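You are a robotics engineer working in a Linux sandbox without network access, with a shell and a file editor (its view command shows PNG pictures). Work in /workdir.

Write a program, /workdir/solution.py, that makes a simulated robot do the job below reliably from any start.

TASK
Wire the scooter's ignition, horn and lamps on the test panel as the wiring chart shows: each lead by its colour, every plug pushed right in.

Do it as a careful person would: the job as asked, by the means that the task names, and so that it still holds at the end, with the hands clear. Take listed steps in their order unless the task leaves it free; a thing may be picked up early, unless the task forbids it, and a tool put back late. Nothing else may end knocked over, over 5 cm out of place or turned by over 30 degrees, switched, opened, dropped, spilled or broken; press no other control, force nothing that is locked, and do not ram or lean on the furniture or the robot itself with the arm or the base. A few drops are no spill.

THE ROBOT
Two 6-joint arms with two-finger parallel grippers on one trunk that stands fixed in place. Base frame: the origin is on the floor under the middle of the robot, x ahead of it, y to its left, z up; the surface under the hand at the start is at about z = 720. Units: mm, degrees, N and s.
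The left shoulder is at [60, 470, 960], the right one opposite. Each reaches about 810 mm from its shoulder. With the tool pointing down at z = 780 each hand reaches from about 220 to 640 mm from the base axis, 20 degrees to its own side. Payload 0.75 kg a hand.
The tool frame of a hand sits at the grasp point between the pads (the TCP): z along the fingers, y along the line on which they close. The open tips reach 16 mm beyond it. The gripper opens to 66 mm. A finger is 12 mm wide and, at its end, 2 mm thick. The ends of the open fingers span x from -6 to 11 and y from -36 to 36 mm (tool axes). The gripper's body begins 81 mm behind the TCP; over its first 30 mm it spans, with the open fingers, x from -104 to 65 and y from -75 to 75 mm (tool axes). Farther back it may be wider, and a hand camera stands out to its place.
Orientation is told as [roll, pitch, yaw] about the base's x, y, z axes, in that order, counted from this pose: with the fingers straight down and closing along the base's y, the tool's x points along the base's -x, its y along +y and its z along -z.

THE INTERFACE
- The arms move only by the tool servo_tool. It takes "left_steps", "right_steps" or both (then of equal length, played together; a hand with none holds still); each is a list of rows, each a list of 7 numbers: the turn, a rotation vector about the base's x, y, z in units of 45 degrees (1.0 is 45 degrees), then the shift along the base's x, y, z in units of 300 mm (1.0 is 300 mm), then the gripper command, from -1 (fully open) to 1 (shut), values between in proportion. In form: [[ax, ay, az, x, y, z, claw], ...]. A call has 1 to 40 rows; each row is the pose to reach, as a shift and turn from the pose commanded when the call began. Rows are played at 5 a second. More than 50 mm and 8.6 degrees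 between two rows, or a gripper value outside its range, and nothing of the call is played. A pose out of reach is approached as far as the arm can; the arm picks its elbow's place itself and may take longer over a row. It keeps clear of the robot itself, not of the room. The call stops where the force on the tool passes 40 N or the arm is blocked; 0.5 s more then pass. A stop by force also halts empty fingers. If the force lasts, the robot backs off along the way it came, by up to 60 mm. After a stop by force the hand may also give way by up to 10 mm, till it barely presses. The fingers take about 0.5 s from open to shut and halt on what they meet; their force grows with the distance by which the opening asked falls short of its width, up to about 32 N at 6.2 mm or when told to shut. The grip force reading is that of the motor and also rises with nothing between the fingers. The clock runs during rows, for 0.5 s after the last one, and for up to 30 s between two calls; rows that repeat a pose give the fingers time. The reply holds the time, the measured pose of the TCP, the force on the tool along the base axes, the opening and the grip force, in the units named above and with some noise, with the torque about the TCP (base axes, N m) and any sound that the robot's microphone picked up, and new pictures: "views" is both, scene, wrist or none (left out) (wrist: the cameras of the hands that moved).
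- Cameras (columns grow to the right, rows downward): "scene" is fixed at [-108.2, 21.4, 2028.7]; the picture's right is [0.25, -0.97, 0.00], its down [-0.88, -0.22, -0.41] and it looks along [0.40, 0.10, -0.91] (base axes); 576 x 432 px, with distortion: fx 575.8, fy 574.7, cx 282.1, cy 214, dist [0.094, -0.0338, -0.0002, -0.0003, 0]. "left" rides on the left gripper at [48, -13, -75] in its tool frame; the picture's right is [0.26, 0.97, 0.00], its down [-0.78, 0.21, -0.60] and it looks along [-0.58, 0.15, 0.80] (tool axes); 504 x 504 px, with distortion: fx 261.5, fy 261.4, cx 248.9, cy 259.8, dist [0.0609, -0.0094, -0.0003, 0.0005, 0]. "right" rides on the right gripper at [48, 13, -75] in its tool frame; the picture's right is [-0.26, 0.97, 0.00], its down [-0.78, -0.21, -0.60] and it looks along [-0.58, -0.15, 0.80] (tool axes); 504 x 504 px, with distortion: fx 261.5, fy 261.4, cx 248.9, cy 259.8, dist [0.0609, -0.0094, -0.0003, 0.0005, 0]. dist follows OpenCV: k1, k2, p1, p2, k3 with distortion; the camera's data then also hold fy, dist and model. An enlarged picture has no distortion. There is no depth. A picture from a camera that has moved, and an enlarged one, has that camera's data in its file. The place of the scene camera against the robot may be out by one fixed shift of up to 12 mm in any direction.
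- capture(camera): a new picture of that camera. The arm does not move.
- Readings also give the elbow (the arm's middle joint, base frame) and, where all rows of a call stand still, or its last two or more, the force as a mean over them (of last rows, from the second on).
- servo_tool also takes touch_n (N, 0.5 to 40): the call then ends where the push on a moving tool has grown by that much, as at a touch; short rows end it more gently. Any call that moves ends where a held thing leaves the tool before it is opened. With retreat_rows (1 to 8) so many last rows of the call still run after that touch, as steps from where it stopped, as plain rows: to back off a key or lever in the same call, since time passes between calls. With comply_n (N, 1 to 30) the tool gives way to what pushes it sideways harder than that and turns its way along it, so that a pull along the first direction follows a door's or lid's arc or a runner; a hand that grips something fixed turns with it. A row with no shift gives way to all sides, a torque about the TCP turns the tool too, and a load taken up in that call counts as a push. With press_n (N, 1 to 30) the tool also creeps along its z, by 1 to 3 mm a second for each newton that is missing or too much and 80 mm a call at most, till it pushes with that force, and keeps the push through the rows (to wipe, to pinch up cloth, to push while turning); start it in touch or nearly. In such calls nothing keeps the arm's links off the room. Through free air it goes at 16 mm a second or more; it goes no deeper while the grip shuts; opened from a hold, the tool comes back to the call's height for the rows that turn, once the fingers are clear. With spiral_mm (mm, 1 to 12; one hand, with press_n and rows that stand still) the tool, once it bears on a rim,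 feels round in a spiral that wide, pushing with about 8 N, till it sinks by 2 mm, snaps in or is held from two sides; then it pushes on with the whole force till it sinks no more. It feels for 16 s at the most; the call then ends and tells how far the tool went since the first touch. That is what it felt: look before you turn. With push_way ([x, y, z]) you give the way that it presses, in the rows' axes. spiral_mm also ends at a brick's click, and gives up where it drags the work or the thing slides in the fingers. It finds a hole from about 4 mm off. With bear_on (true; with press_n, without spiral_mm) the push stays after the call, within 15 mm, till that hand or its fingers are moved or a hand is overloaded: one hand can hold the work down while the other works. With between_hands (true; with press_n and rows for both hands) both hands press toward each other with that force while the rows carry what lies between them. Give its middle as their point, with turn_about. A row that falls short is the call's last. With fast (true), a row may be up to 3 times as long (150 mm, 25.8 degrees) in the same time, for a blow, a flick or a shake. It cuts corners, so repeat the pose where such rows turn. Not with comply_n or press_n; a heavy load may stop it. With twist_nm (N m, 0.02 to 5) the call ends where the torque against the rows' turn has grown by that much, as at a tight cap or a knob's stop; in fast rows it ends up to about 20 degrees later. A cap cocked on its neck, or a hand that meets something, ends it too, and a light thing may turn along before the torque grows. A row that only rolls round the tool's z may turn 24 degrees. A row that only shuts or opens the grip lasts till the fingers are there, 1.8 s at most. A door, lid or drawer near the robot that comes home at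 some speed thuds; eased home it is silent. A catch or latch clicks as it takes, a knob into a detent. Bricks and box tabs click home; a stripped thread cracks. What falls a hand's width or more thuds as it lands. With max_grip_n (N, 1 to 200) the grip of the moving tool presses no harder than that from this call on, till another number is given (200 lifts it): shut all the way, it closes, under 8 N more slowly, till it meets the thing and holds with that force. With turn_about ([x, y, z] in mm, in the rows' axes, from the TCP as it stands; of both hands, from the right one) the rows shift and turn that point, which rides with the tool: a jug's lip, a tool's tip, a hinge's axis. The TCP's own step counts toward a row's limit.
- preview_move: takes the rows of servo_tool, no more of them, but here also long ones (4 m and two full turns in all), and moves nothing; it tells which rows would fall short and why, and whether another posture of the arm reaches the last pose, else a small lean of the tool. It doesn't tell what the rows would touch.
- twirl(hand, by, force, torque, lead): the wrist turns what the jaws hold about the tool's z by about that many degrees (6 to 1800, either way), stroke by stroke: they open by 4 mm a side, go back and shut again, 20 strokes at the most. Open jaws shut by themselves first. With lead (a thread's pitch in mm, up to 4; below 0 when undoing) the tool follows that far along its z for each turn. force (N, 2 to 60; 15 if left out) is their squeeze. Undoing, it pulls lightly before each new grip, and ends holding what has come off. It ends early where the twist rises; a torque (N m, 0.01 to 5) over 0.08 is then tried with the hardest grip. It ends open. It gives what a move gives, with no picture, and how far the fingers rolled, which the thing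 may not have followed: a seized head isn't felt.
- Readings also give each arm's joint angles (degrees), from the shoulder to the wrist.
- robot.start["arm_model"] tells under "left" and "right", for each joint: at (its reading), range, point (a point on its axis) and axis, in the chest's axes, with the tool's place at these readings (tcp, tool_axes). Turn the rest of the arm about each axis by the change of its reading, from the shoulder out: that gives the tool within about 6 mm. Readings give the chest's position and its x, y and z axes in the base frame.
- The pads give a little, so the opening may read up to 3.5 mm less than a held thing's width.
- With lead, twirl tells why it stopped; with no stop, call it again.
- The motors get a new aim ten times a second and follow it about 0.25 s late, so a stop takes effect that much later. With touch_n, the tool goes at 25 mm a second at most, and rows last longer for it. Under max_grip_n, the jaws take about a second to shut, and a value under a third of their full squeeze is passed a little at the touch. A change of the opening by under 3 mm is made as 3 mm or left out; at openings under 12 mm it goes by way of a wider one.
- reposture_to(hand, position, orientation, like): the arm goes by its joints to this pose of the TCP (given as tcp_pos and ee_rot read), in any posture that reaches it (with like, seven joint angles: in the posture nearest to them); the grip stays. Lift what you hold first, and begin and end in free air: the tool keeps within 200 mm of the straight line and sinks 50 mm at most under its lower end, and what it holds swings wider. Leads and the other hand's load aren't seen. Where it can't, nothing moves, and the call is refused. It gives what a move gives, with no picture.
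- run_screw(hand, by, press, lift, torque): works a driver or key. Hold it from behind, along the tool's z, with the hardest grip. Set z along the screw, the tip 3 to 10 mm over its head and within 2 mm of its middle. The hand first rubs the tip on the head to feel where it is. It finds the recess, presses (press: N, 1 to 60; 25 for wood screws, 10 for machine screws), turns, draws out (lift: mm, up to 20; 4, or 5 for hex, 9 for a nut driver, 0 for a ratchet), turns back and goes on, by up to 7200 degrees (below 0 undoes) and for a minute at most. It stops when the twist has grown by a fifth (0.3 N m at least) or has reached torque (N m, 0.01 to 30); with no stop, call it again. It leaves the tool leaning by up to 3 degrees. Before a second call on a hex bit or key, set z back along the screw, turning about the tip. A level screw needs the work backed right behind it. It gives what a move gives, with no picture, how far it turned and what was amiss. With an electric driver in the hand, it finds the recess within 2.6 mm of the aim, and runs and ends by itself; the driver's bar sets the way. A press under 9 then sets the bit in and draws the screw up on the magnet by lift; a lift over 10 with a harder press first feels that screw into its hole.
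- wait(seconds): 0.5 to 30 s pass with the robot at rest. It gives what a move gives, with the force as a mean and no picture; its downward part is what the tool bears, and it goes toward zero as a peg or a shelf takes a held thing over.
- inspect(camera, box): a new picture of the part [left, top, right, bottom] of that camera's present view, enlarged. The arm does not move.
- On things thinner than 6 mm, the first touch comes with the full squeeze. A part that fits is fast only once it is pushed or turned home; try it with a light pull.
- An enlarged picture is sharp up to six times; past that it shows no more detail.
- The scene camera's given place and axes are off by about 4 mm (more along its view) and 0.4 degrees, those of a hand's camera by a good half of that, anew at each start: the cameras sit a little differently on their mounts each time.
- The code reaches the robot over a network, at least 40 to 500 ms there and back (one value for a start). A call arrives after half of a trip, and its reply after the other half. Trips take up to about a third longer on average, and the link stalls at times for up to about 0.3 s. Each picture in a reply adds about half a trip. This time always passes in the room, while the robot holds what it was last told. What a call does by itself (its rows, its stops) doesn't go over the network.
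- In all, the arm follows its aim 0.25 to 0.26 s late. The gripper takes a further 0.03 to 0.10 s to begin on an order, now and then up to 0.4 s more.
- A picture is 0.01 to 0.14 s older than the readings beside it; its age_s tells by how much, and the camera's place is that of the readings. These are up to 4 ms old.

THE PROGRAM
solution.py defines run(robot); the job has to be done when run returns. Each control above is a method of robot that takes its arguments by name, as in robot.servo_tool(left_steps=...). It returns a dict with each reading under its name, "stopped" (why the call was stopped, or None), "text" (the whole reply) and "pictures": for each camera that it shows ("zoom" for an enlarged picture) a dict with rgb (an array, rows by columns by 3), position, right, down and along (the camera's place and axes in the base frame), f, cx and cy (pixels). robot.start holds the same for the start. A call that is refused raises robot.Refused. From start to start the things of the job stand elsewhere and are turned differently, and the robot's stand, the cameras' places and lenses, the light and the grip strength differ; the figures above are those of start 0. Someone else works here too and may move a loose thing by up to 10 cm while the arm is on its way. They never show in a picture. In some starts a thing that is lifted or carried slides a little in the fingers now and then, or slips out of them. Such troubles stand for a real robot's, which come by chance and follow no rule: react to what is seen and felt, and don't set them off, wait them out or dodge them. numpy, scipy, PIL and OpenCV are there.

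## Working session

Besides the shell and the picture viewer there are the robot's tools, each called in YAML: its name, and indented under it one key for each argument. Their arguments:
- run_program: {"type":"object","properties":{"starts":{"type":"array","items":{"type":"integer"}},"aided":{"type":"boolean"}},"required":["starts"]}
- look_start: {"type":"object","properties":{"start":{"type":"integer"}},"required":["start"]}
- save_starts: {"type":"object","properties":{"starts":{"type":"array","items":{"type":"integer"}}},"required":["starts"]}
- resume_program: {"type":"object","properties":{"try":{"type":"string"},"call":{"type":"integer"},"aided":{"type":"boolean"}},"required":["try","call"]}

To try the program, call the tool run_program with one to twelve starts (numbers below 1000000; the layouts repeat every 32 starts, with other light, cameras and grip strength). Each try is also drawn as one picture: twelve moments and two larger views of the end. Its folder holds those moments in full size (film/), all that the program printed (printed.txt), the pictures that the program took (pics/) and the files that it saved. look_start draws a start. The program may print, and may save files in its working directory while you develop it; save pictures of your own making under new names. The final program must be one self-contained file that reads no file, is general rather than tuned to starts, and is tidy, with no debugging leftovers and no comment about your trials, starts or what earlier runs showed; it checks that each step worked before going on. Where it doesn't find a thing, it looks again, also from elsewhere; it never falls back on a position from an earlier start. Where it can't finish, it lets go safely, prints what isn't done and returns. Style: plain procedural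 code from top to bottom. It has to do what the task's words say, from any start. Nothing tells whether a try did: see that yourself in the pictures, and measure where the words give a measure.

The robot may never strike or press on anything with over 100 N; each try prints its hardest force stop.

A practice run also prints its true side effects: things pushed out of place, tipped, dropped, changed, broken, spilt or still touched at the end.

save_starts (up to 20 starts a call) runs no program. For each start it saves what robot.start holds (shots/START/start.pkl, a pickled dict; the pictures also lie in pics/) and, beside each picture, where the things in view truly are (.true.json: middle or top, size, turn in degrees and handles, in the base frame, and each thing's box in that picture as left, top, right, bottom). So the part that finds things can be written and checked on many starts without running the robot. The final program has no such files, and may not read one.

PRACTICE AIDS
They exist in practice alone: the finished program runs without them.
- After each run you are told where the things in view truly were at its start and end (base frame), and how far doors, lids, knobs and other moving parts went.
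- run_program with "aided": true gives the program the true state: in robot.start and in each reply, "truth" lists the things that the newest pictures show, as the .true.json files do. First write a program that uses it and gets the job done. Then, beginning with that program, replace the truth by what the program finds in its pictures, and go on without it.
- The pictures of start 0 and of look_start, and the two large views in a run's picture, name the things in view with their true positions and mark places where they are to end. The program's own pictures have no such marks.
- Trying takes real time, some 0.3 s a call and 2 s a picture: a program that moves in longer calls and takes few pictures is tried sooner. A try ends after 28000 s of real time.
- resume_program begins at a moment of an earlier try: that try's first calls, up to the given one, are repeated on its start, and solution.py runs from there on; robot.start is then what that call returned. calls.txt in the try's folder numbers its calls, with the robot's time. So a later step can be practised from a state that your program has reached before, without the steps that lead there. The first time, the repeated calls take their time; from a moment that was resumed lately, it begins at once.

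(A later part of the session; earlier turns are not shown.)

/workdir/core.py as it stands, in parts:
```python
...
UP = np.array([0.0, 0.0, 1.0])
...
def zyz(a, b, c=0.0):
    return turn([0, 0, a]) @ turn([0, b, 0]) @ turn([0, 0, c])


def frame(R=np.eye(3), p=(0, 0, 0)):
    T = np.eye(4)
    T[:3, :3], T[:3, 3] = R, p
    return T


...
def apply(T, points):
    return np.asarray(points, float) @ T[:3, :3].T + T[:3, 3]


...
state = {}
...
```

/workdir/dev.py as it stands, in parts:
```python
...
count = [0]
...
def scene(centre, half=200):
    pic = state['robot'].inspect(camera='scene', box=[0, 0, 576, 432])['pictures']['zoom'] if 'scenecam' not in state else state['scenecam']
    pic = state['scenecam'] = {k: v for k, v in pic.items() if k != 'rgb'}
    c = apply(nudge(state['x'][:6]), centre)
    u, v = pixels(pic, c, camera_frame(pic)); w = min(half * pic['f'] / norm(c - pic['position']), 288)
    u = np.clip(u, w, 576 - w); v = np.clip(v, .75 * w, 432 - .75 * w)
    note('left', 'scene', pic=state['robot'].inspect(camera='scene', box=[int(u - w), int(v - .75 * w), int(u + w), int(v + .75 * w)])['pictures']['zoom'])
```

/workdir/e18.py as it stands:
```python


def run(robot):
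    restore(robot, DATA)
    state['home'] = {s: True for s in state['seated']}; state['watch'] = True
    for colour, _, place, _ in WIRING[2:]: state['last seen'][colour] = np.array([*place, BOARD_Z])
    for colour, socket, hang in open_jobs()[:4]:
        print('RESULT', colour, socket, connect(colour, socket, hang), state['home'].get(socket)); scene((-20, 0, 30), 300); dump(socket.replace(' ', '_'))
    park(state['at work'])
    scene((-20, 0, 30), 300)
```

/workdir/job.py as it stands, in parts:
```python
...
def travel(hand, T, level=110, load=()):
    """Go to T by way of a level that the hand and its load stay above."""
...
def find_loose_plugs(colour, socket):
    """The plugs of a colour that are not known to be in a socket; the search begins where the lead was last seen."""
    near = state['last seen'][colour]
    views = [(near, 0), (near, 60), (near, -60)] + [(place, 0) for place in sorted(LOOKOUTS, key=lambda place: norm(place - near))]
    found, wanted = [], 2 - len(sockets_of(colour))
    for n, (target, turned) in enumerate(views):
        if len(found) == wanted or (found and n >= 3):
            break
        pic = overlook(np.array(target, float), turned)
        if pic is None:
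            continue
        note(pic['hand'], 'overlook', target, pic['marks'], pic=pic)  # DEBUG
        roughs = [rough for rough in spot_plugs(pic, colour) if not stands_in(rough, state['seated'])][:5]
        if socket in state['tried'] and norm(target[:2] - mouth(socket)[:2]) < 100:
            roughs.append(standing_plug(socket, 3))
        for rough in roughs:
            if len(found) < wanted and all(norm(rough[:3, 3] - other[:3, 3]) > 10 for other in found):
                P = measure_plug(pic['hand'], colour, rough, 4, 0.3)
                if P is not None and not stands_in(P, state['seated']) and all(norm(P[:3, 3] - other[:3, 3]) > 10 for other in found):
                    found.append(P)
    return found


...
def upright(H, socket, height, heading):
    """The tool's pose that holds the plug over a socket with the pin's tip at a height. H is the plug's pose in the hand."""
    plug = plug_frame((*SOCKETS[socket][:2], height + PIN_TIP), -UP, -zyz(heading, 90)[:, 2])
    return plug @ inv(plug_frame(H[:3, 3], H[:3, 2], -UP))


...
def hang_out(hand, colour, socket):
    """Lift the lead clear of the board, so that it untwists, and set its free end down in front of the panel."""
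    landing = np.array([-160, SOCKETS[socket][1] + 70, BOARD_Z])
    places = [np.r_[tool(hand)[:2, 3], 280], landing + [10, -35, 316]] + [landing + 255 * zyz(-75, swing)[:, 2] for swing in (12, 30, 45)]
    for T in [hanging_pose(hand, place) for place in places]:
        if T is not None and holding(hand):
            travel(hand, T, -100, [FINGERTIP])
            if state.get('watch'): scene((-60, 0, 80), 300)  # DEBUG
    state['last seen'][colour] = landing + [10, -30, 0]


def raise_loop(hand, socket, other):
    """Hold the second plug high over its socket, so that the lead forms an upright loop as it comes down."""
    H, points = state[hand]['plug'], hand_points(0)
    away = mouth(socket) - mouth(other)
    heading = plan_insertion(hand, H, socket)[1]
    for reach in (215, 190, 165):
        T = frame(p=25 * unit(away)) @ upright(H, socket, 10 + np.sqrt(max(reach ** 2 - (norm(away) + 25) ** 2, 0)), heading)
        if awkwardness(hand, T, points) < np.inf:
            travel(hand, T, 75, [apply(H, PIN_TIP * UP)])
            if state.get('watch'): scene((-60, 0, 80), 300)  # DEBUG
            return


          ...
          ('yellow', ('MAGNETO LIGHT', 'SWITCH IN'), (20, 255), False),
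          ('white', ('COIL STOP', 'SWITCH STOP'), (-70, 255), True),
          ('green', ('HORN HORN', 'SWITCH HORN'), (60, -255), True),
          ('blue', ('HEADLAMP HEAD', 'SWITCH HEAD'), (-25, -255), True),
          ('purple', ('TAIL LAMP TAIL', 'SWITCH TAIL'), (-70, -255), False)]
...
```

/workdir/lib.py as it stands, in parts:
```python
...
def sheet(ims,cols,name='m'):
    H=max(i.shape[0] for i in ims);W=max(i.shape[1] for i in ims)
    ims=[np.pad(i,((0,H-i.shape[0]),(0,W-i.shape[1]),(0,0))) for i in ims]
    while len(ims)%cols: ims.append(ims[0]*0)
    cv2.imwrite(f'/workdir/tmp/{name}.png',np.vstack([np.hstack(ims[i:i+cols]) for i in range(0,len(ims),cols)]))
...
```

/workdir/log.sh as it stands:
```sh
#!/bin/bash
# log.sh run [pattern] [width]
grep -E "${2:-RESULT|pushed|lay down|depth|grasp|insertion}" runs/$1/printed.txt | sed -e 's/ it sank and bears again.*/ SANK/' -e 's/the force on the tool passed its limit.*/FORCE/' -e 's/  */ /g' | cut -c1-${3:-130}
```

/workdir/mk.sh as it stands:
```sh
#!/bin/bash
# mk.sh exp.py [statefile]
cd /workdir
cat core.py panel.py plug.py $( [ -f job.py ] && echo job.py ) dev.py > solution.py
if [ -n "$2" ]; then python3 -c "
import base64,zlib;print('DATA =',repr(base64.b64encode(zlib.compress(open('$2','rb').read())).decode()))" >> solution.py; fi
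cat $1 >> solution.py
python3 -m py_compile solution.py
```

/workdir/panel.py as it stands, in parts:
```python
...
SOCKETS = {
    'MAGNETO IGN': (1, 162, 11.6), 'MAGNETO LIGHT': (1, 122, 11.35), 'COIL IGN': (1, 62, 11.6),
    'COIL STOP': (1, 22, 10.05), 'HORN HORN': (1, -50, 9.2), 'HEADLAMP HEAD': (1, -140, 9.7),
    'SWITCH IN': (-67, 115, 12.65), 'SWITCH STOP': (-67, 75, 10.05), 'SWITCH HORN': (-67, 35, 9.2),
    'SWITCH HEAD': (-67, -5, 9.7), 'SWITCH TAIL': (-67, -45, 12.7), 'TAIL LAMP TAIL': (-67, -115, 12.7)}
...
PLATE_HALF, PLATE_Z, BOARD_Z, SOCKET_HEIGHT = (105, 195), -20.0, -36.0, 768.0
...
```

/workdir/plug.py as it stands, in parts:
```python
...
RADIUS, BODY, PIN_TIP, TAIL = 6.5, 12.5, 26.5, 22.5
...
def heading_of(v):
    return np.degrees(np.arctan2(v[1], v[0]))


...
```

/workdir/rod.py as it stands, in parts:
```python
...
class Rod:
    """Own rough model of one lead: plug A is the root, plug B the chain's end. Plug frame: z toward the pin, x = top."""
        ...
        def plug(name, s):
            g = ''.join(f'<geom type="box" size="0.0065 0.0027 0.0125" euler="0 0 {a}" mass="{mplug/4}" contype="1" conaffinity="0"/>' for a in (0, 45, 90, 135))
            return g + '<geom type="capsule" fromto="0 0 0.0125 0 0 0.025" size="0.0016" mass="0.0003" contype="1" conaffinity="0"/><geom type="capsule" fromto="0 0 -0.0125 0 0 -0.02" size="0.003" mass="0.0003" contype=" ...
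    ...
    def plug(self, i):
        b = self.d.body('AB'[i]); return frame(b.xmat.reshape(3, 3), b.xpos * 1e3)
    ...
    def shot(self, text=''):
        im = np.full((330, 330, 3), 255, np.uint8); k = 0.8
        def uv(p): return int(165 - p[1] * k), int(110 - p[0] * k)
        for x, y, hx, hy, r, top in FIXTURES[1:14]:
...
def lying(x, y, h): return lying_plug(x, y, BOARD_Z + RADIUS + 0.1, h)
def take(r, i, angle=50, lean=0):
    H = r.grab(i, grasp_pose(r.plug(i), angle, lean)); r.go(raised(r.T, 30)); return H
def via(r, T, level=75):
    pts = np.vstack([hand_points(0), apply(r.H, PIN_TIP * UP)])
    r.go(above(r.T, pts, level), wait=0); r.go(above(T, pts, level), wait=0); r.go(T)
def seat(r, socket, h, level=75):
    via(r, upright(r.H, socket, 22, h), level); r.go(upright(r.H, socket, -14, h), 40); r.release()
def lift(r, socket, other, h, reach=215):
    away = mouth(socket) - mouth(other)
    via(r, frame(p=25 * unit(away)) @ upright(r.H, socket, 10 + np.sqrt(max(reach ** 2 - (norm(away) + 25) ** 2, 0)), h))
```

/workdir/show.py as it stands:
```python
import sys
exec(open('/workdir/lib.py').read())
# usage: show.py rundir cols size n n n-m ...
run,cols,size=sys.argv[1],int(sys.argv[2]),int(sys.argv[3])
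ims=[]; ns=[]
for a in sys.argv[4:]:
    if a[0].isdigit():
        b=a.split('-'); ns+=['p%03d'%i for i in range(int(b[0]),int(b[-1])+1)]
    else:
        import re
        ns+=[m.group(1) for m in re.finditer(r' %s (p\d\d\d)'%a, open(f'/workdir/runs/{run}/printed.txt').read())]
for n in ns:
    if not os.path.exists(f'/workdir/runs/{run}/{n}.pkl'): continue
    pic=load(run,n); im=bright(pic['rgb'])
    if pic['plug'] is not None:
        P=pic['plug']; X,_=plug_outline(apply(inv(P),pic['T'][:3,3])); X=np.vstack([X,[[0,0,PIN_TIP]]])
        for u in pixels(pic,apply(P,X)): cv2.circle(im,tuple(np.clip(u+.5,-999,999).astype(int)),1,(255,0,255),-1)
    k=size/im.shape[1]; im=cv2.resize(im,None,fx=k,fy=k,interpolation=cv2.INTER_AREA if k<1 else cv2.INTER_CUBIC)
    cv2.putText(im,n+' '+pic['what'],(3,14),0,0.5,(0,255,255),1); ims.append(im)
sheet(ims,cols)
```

View /workdir/tmp/m.png

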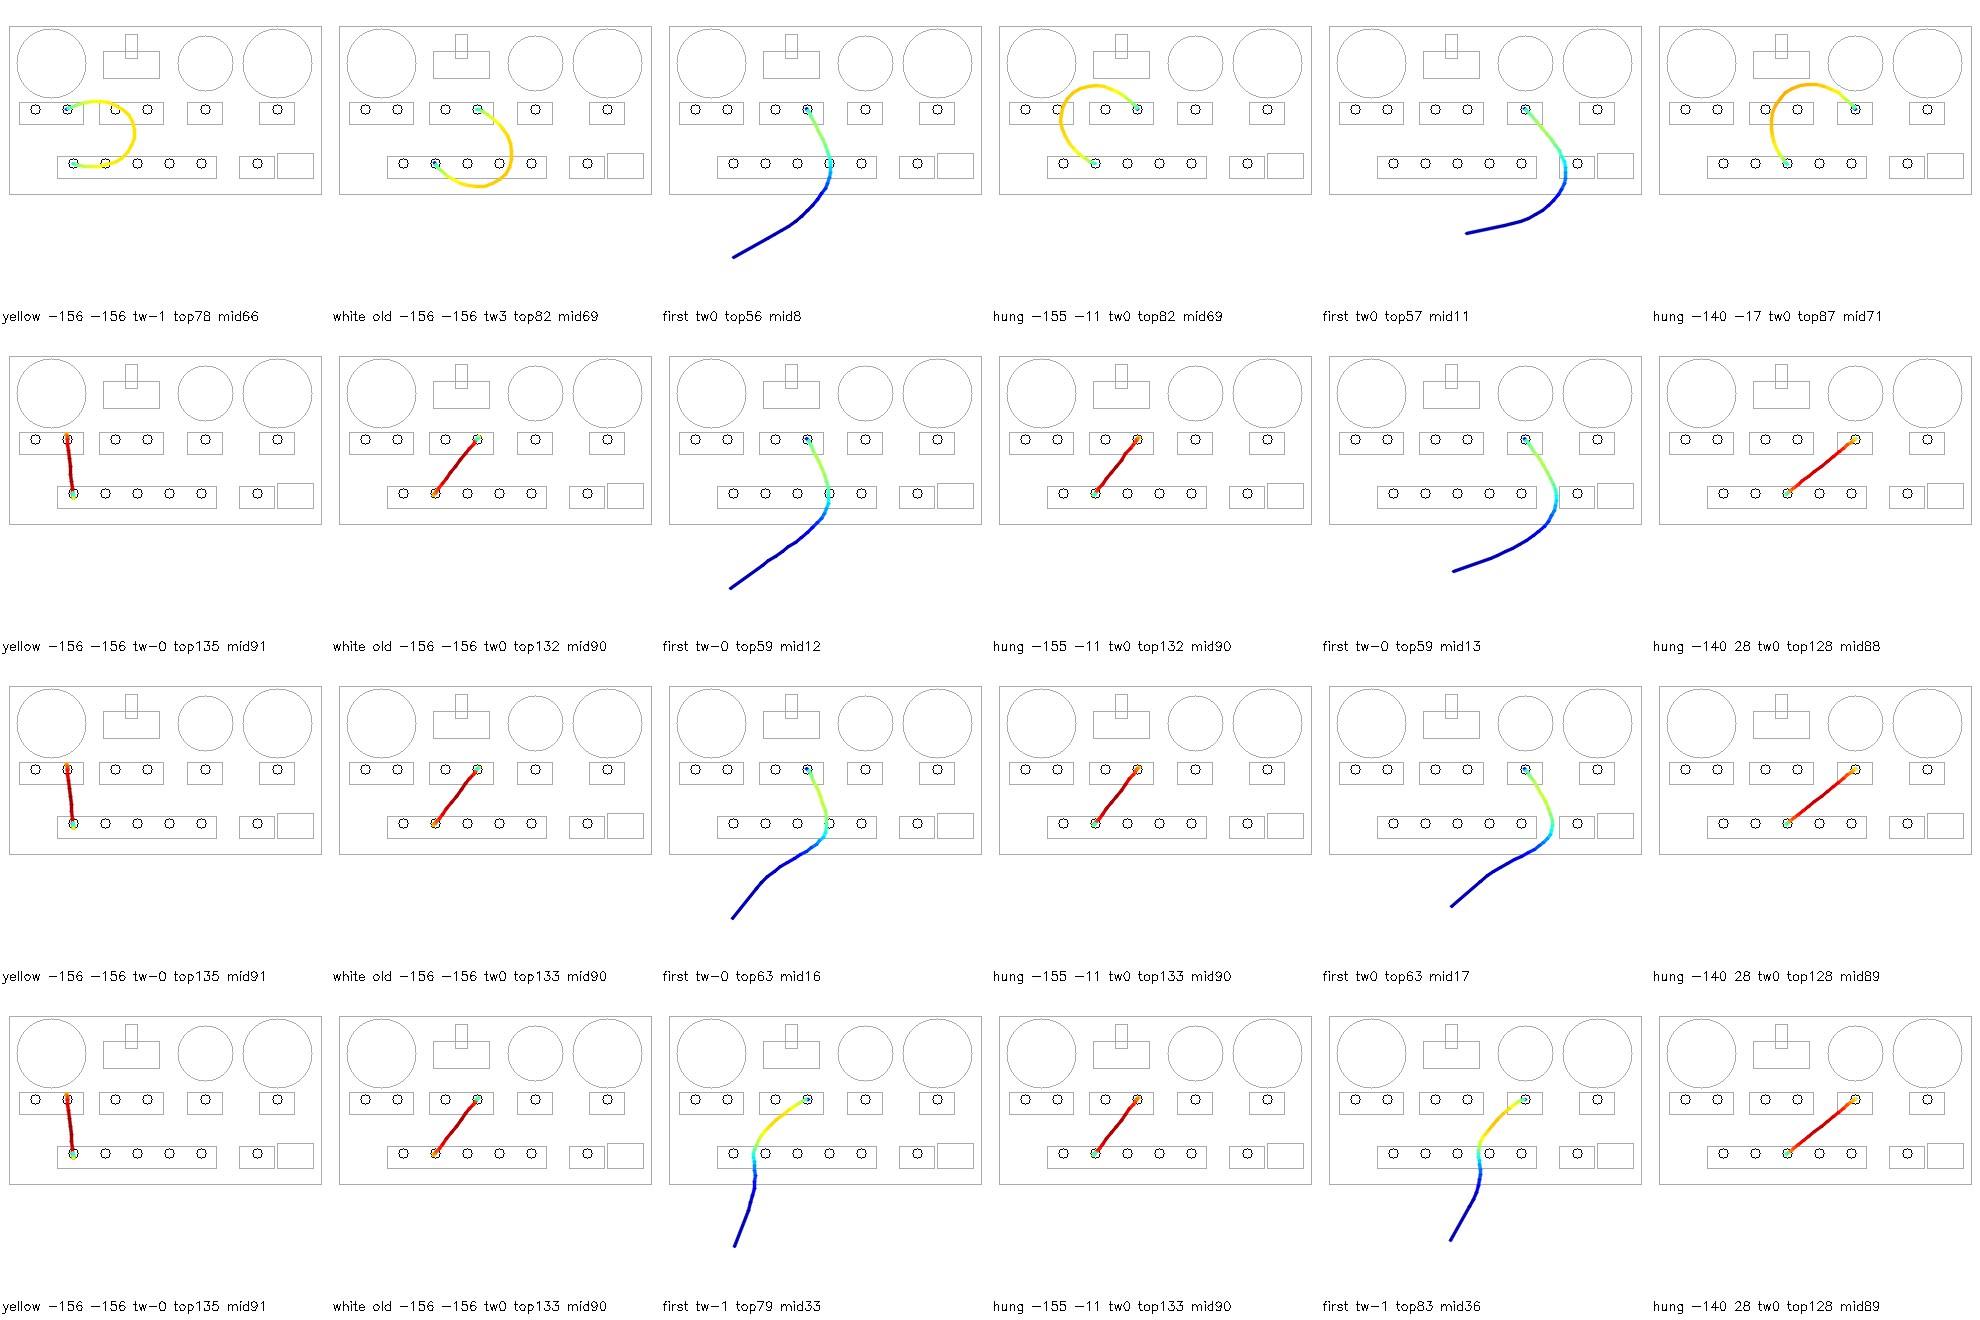

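```bash
cd /workdir; sed -i 's/gj=0)/gj=300)/' rod.py; cat > r2.py <<'EOF'
exec(open('/workdir/rod.py').read())
import sys
ims = []
def yaws(r): return ' %.0f %.0f' % tuple(heading_of(r.plug(i)[:3, 0]) for i in (0, 1))
for ell, mp in eval(sys.argv[1]):
    r = Rod(lying(-118, 253, -90), lying(-70, 253, -90), ell, mp, posts=('SWITCH IN', 'MAGNETO LIGHT', 'COIL IGN'))
    take(r, 0); seat(r, 'SWITCH STOP', 24); ims.append(r.shot('white'))
    H = take(r, 1); via(r, frame(p=(-70, -20, 0)) @ upright(H, 'SWITCH STOP', 120, 25)); lift(r, 'COIL STOP', 'SWITCH STOP', 25); seat(r, 'COIL STOP', 24, -100); ims.append(r.shot(yaws(r)))
    r = Rod(lying(-27, -253, 90), lying(21, -253, 90), ell, mp, posts=('HORN HORN', 'SWITCH HORN'))
    take(r, 0); seat(r, 'HEADLAMP HEAD', 40, 40); ims.append(r.shot('blue'))
    take(r, 1); lift(r, 'SWITCH HEAD', 'HEADLAMP HEAD', 50); seat(r, 'SWITCH HEAD', 50, -100); ims.append(r.shot(yaws(r)))
    r = Rod(lying(62, -253, 90), lying(110, -253, 90), ell, mp)
    take(r, 0); seat(r, 'HORN HORN', 40, 40); ims.append(r.shot('green'))
    take(r, 1); lift(r, 'SWITCH HORN', 'HORN HORN', 50); seat(r, 'SWITCH HORN', 50, -100); ims.append(r.shot(yaws(r)))
sheet(ims, 6)
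EOF
sed -i 's/return int(165 - p\[1\] \* k), int(110 - p\[0\] \* k)/return int(165 - p[1] * k), int(110 - p[0] * k)/; s/k = 0.8$/k = 0.52/' rod.py; python3 r2.py "((0.059, 0.012), (0.062, 0.012), (0.07, 0.02))"
```

```text
(no output)
```

View /workdir/tmp/m.png

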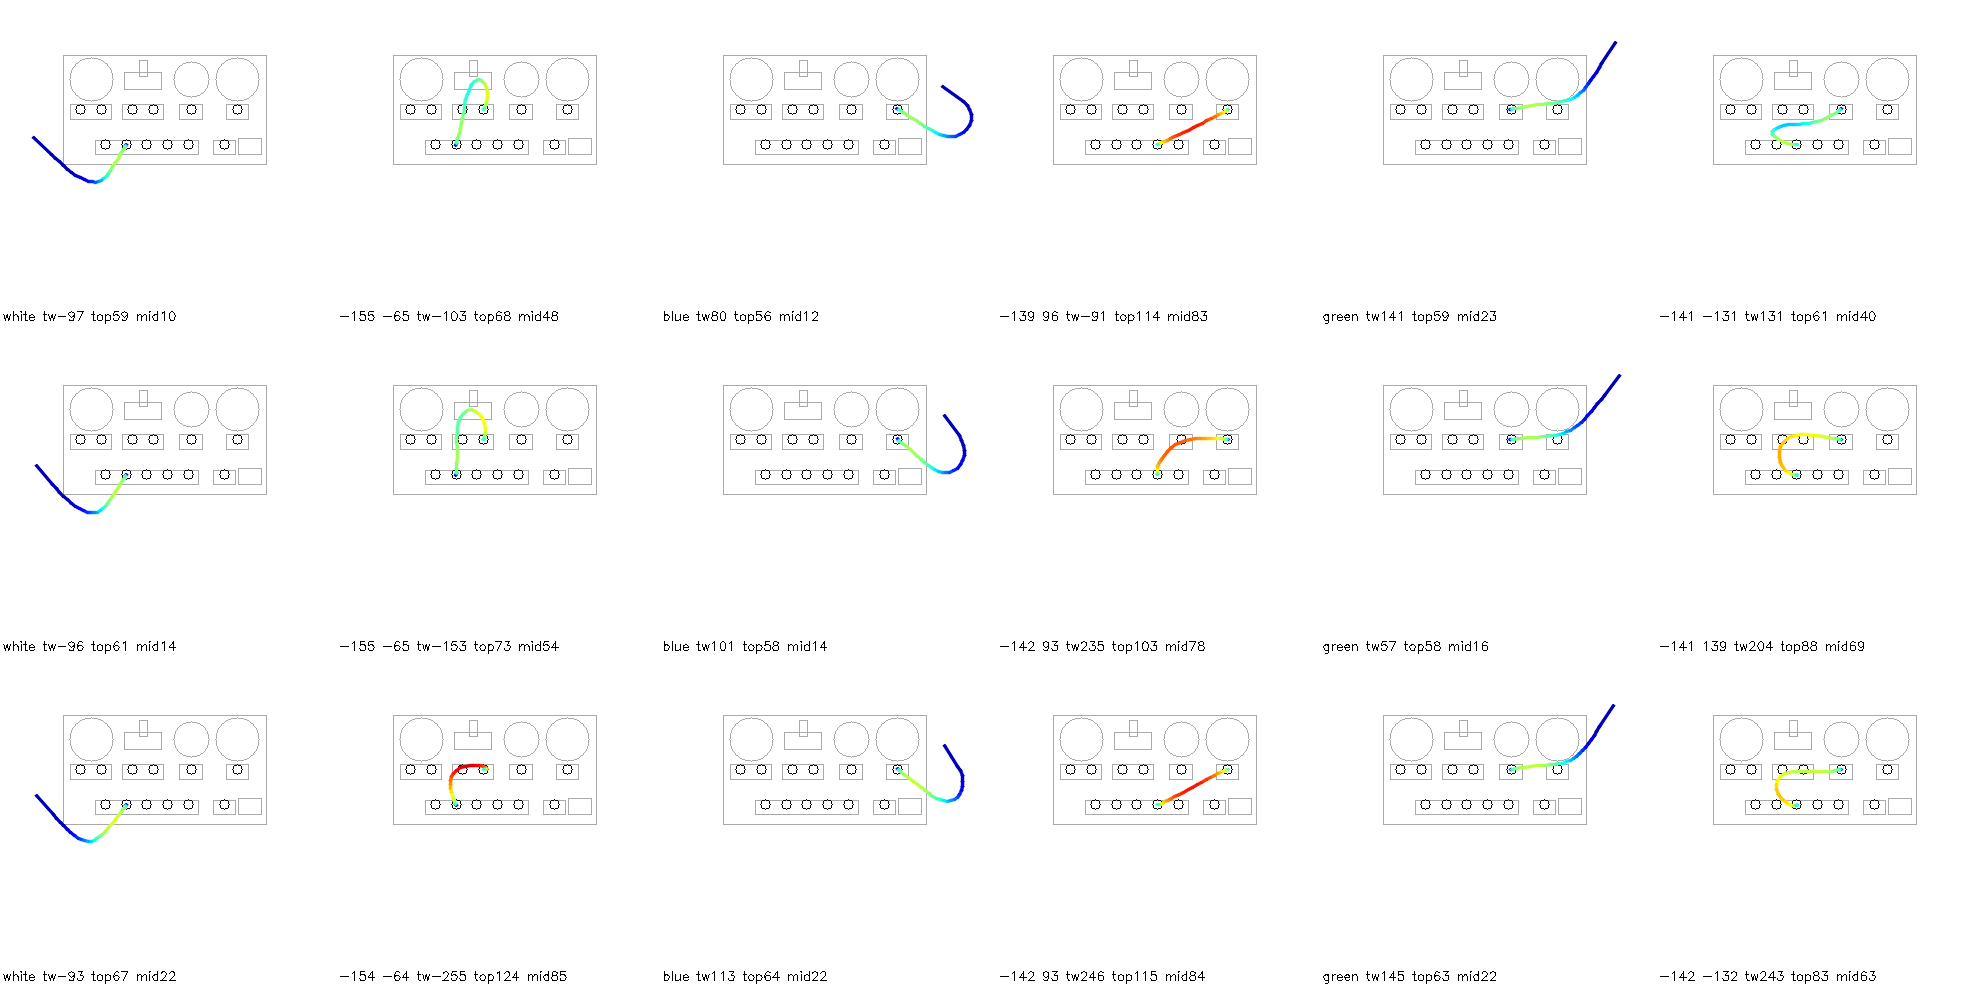

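```bash
cd /workdir; python3 - <<'EOF'
s = open('job.py').read()
def sub(a, b):
    global s
    assert s.count(a) == 1, a
    s = s.replace(a, b)
sub("('white', ('COIL STOP', 'SWITCH STOP'), (-70, 255), True)", "('white', ('SWITCH STOP', 'COIL STOP'), (-120, 255), False)")
sub("(-25, -255), True)", "(-25, -255), False)")
sub("landing = np.array([-160, SOCKETS[socket][1] + 70, BOARD_Z])", "landing = np.array([-168, SOCKETS[socket][1] + 55, BOARD_Z])")
sub("[landing + 255 * zyz(-75, swing)[:, 2] for swing in (12, 30, 45)]", "[landing + 250 * zyz(-70, swing)[:, 2] for swing in (12, 30, 50)]")
sub('''    for reach in (215, 190, 165):
''', '''    if away[0] > 0:  # round the front of the loops that stand beside the first plug
        travel(hand, frame(p=(-70, 0, 0)) @ upright(H, other, 100, heading), 75, [apply(H, PIN_TIP * UP)])
        if state.get('watch'): scene((-60, 0, 80), 300)  # DEBUG
    for reach in (205, 185, 165):
''')
sub("            if state.get('watch'): scene((-60, 0, 80), 300)  # DEBUG\n    state['last seen']", "    state['last seen']")
open('job.py', 'w').write(s)
s = open('e18.py').read().replace('[:4]', '[:6]')
open('e18.py', 'w').write(s)
EOF
./mk.sh e18.py runs/028_start38/SWITCH_IN.pkl
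```

```text
(no output)
```

resume_program:
  try: "runs/028_start38"
  call: 208

```text
start 38: the program ran to its end; ended at 755 s after 275 calls; force stops 0; side effects: none; picture: runs/032_start38/film.png
truly, at the start (base frame, mm): red lead middle [530.0, 518.0, 735.0]; red plug middle [507.0, 434.0, 739.0], turned 1.0 degrees; red plug middle [555.0, 434.0, 739.0], turned 1.0 degrees; yellow lead middle [440.0, 517.0, 735.0]; yellow plug middle [417.0, 433.0, 739.0], turned 1.0 degrees; yellow plug middle [465.0, 433.0, 739.0], turned 1.0 degrees; white lead middle [349.0, 516.0, 735.0]; white plug middle [327.0, 432.0, 739.0], turned 1.0 degrees; white plug middle [375.0, 432.0, 739.0], turned 1.0 degrees; green lead middle [537.0, -150.0, 735.0]; green plug middle [512.0, -67.0, 739.0], turned 1.0 degrees; green plug middle [560.0, -66.0, 739.0], turned 1.0 degrees; blue lead middle [447.0, -151.0, 735.0]; blue plug middle [422.0, -68.0, 739.0], turned 1.0 degrees; blue plug middle [470.0, -68.0, 739.0], turned 1.0 degrees; purple lead middle [356.0, -152.0, 735.0]
truly, at the end (base frame, mm): red lead middle [482.0, 307.0, 839.0]; red plug middle [445.0, 344.0, 779.0], turned -142.0 degrees; red plug middle [446.0, 244.0, 779.0], turned -114.0 degrees; yellow lead middle [416.0, 310.0, 855.0]; yellow plug middle [378.0, 296.0, 779.0], turned -156.0 degrees; yellow plug middle [446.0, 304.0, 779.0], turned -158.0 degrees; white lead middle [414.0, 205.0, 788.0]; white plug middle [378.0, 256.0, 779.0], turned -146.0 degrees; white plug middle [447.0, 204.0, 778.0], turned 13.0 degrees; green lead middle [406.0, 142.0, 802.0]; green plug middle [448.0, 132.0, 779.0], turned 40.0 degrees; green plug middle [379.0, 216.0, 779.0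], turned -155.0 degrees; blue lead middle [399.0, 95.0, 812.0]; blue plug middle [448.0, 42.0, 779.0], turned 26.0 degrees; blue plug middle [379.0, 176.0, 779.0], turned -89.0 degrees; purple lead middle [356.0, -153.0, 735.0]
-208.7 -24.2] [-0.78 -0.50 -0.37] | 39 -231 26 q 38 49 70 31 44 -23 g 21.0
 674.9 r plug p068 blue 0.77 0.77 [34.3 -208.5 -24.6] [-0.78 -0.49 -0.39] | 32 -218 -5 q 40 53 69 33 42 -25 g 21.0
 679.8 r down  [-0.3 0.1 -0.1 1.4 -1.0 1.2] | 33 -216 -14 q 40 54 69 34 40 -26 g 21.0
 682.7 r held p069 0.81 0.56 True [-2.1 0.2 13.5] 90.27 | 34 -217 17 q 40 51 69 32 43 -23 g 12.6
 682.7 r rest  8.69 ([-150.0 -200.0 -28.5], -128.33) | 34 -217 17 q 40 51 69 32 43 -23 g 12.6
 686.3 r held p070 0.81 0.07 True [-2.1 0.2 13.8] 90.04 | -149 -201 10 q 62 44 77 -3 60 8 g 12.6
 694.6 r overlook p071 [-148.6 -199.9 -28.8] 26 | -143 -190 151 q 62 37 61 -3 84 -2 g 65.5
 694.6 r plug p072 blue 1.00 0.85 [-134.7 -197.2 -24.6] [-0.82 -0.44 -0.38] | -143 -190 151 q 62 37 61 -3 84 -2 g 65.5
 694.6 l options  ((1.33, left)) | -138 254 263 q -6 -20 116 -3 85 -7 g 65.5
 700.9 l grasp  1.33 (32, 56, 12, 0) [-134.7 -197.2 -24.6] -151.75 | -138 254 263 q -6 -20 116 -3 85 -7 g 65.5
 706.2 l plug p073 blue 1.00 0.88 [-135.6 -198.4 -24.1] [-0.82 -0.44 -0.37] | -133 -182 18 q -56 43 78 -19 52 -70 g 31.5
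 707.8 l plug p074 blue 0.99 0.87 [-135.6 -198.6 -24.4] [-0.82 -0.44 -0.37] | -133 -188 -7 q -56 47 77 -20 50 -69 g 31.5
 711.5 l down  [-0.1 0.2 0.3 1.3 -0.2 0.6] | -133 -195 -13 q -56 48 75 -21 49 -68 g 31.5
 714.4 l held p075 0.73 0.50 True [0.7 0.0 12.1] 55.35 | -134 -193 15 q -56 45 76 -20 52 -70 g 12.6
 720.7 l scene p076 | -83 6 153 q -63 29 94 47 89 -127 g 12.6
 720.7 l insertion  0.86 50 | -83 6 153 q -63 29 94 47 89 -127 g 12.6
 722.8 l held p077 0.67 1.12 True [0.5 0.0 13.3] 61.07 | -73 -8 56 q -63 43 89 46 83 -135 g 12.6
 725.0 l over p078 13 | -72 -12 44 q -64 48 86 50 87 -138 g 12.6
 725.0 l held p079 0.68 0.36 True [0.5 0.2 13.4] 61.88 | -72 -12 44 q -64 48 86 50 87 -138 g 12.6
 730.0 l enter  [-0.0 0.2 5.4] [-0.1 0.1 4.4] [0.2 -0.5 -1.3] [0.3 -1.0 -2.7] | -74 -14 31 q -64 50 85 50 87 -139 g 12.6
 745.2 l pushed  B 3 [-0.0 -0.3 -5.5] 4  4 [-0.1 -0.3 -8.0] 7  9 [-0.2 -0.0 -9.3] 11  13 [-0.3 0.1 -10.0] 13  17 [-0.5 0.3 -13.0] 14  20 [-0.6 0.4 -14.8] 14 * 22 [-0.6 0.4 -14.8] 17 * | -74 -14 18 q -64 53 82 50 88 -139 g 12.6
 748.7 l plug p080 blue 0.97 0.79 [-67.4 -5.3 12.6] [0.01 0.02 -1.00] | -83 -27 36 q -66 52 81 49 91 -138 g 25.6
 748.7 l short  -0.00 | -83 -27 36 q -66 52 81 49 91 -138 g 25.6
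RESULT blue SWITCH HEAD True True
 748.7 l scene p081 | -83 -27 36 q -66 52 81 49 91 -138 g 25.6
dumped SWITCH_HEAD at 748.7
 755.3 l scene p082 | -135 253 265 q -6 -19 115 -4 86 -7 g 65.7
```

```bash
cd /workdir; ./log.sh 032_start38 "STOP |RESULT|grasp|insertion|SHORT|rest|short|LOST" 130; python3 show.py 032_start38 5 384 scene
```

```text
 320.5 l grasp 1.00 (32, 50, 0, 0) [-117.1 252.7 -27.8] -90.23 | -111 249 148 q -7 -7 127 -3 62 -2 g 65.5
 338.9 l insertion 0.16 30 | -115 263 10 q 21 23 134 -52 51 -26 g 12.6
 370.6 l short 1.64 | -83 63 42 q -60 29 120 62 59 -141 g 25.6
 384.0 l short 0.05 | -80 66 63 q -59 26 119 60 61 -137 g 26.5
RESULT white SWITCH STOP True True
dumped SWITCH_STOP at 384.0
 392.1 l grasp 3.69 (32, 56, 24, 0) [-37.1 210.4 -19.1] 108.64 | -60 249 153 q -5 1 117 -4 64 0 g 65.9
 422.0 l insertion 0.16 20 | 8 5 206 q -53 18 99 59 64 -105 g 12.6
 448.5 l short -0.33 | -17 11 38 q -56 37 108 74 57 -136 g 25.6
RESULT white COIL STOP True True
dumped COIL_STOP at 448.5
 460.3 r grasp 7.73 (32, 50, 0, 0) [62.3 -252.4 -28.6] 90.12 | 33 -282 127 q 42 37 67 -2 64 -2 g 65.9
 497.1 r insertion 3.41 35 | -111 -177 139 q 64 29 82 -18 50 -8 g 12.6
 518.3 r short -0.95 | -15 -63 39 q 64 60 55 -50 30 61 g 25.6
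RESULT green HORN HORN True True
 528.6 l grasp 3.94 (32, 56, -12, 0) [-128.1 -42.3 -26.2] 149.26 | -138 256 266 q -6 -21 116 -3 85 -7 g 65.7
 545.5 l insertion 1.09 25 | -86 45 204 q -63 6 116 56 71 -117 g 12.6
 574.6 l short -0.46 | -85 25 37 q -64 34 116 68 62 -144 g 25.6
RESULT green SWITCH HORN True True
 586.7 r grasp 2.47 (32, 56, 0, 0) [-27.8 -252.3 -28.0] 90.11 | -23 -247 131 q 48 46 50 -2 87 -1 g 65.7
 605.7 r insertion 0.52 20 | -28 -263 12 q 38 41 91 44 39 90 g 12.6
 636.2 r short 0.61 | -17 -150 40 q 65 49 80 -88 37 111 g 25.6
 660.5 r short -0.56 | -20 -147 62 q 65 47 82 -95 38 118 g 25.6
RESULT blue HEADLAMP HEAD True True
 666.0 r grasp 18.38 (21, 90, -24, 2.90) [34.5 -208.0 -23.0] -147.57 | -5 -277 150 q 45 30 75 -2 62 -1 g 65.7
 682.7 r rest 8.69 ([-150.0 -200.0 -28.5], -128.33) | 34 -217 17 q 40 51 69 32 43 -23 g 12.6
 700.9 l grasp 1.33 (32, 56, 12, 0) [-134.7 -197.2 -24.6] -151.75 | -138 254 263 q -6 -20 116 -3 85 -7 g 65.5
 720.7 l insertion 0.86 50 | -83 6 153 q -63 29 94 47 89 -127 g 12.6
 748.7 l short -0.00 | -83 -27 36 q -66 52 81 49 91 -138 g 25.6
RESULT blue SWITCH HEAD True True
```

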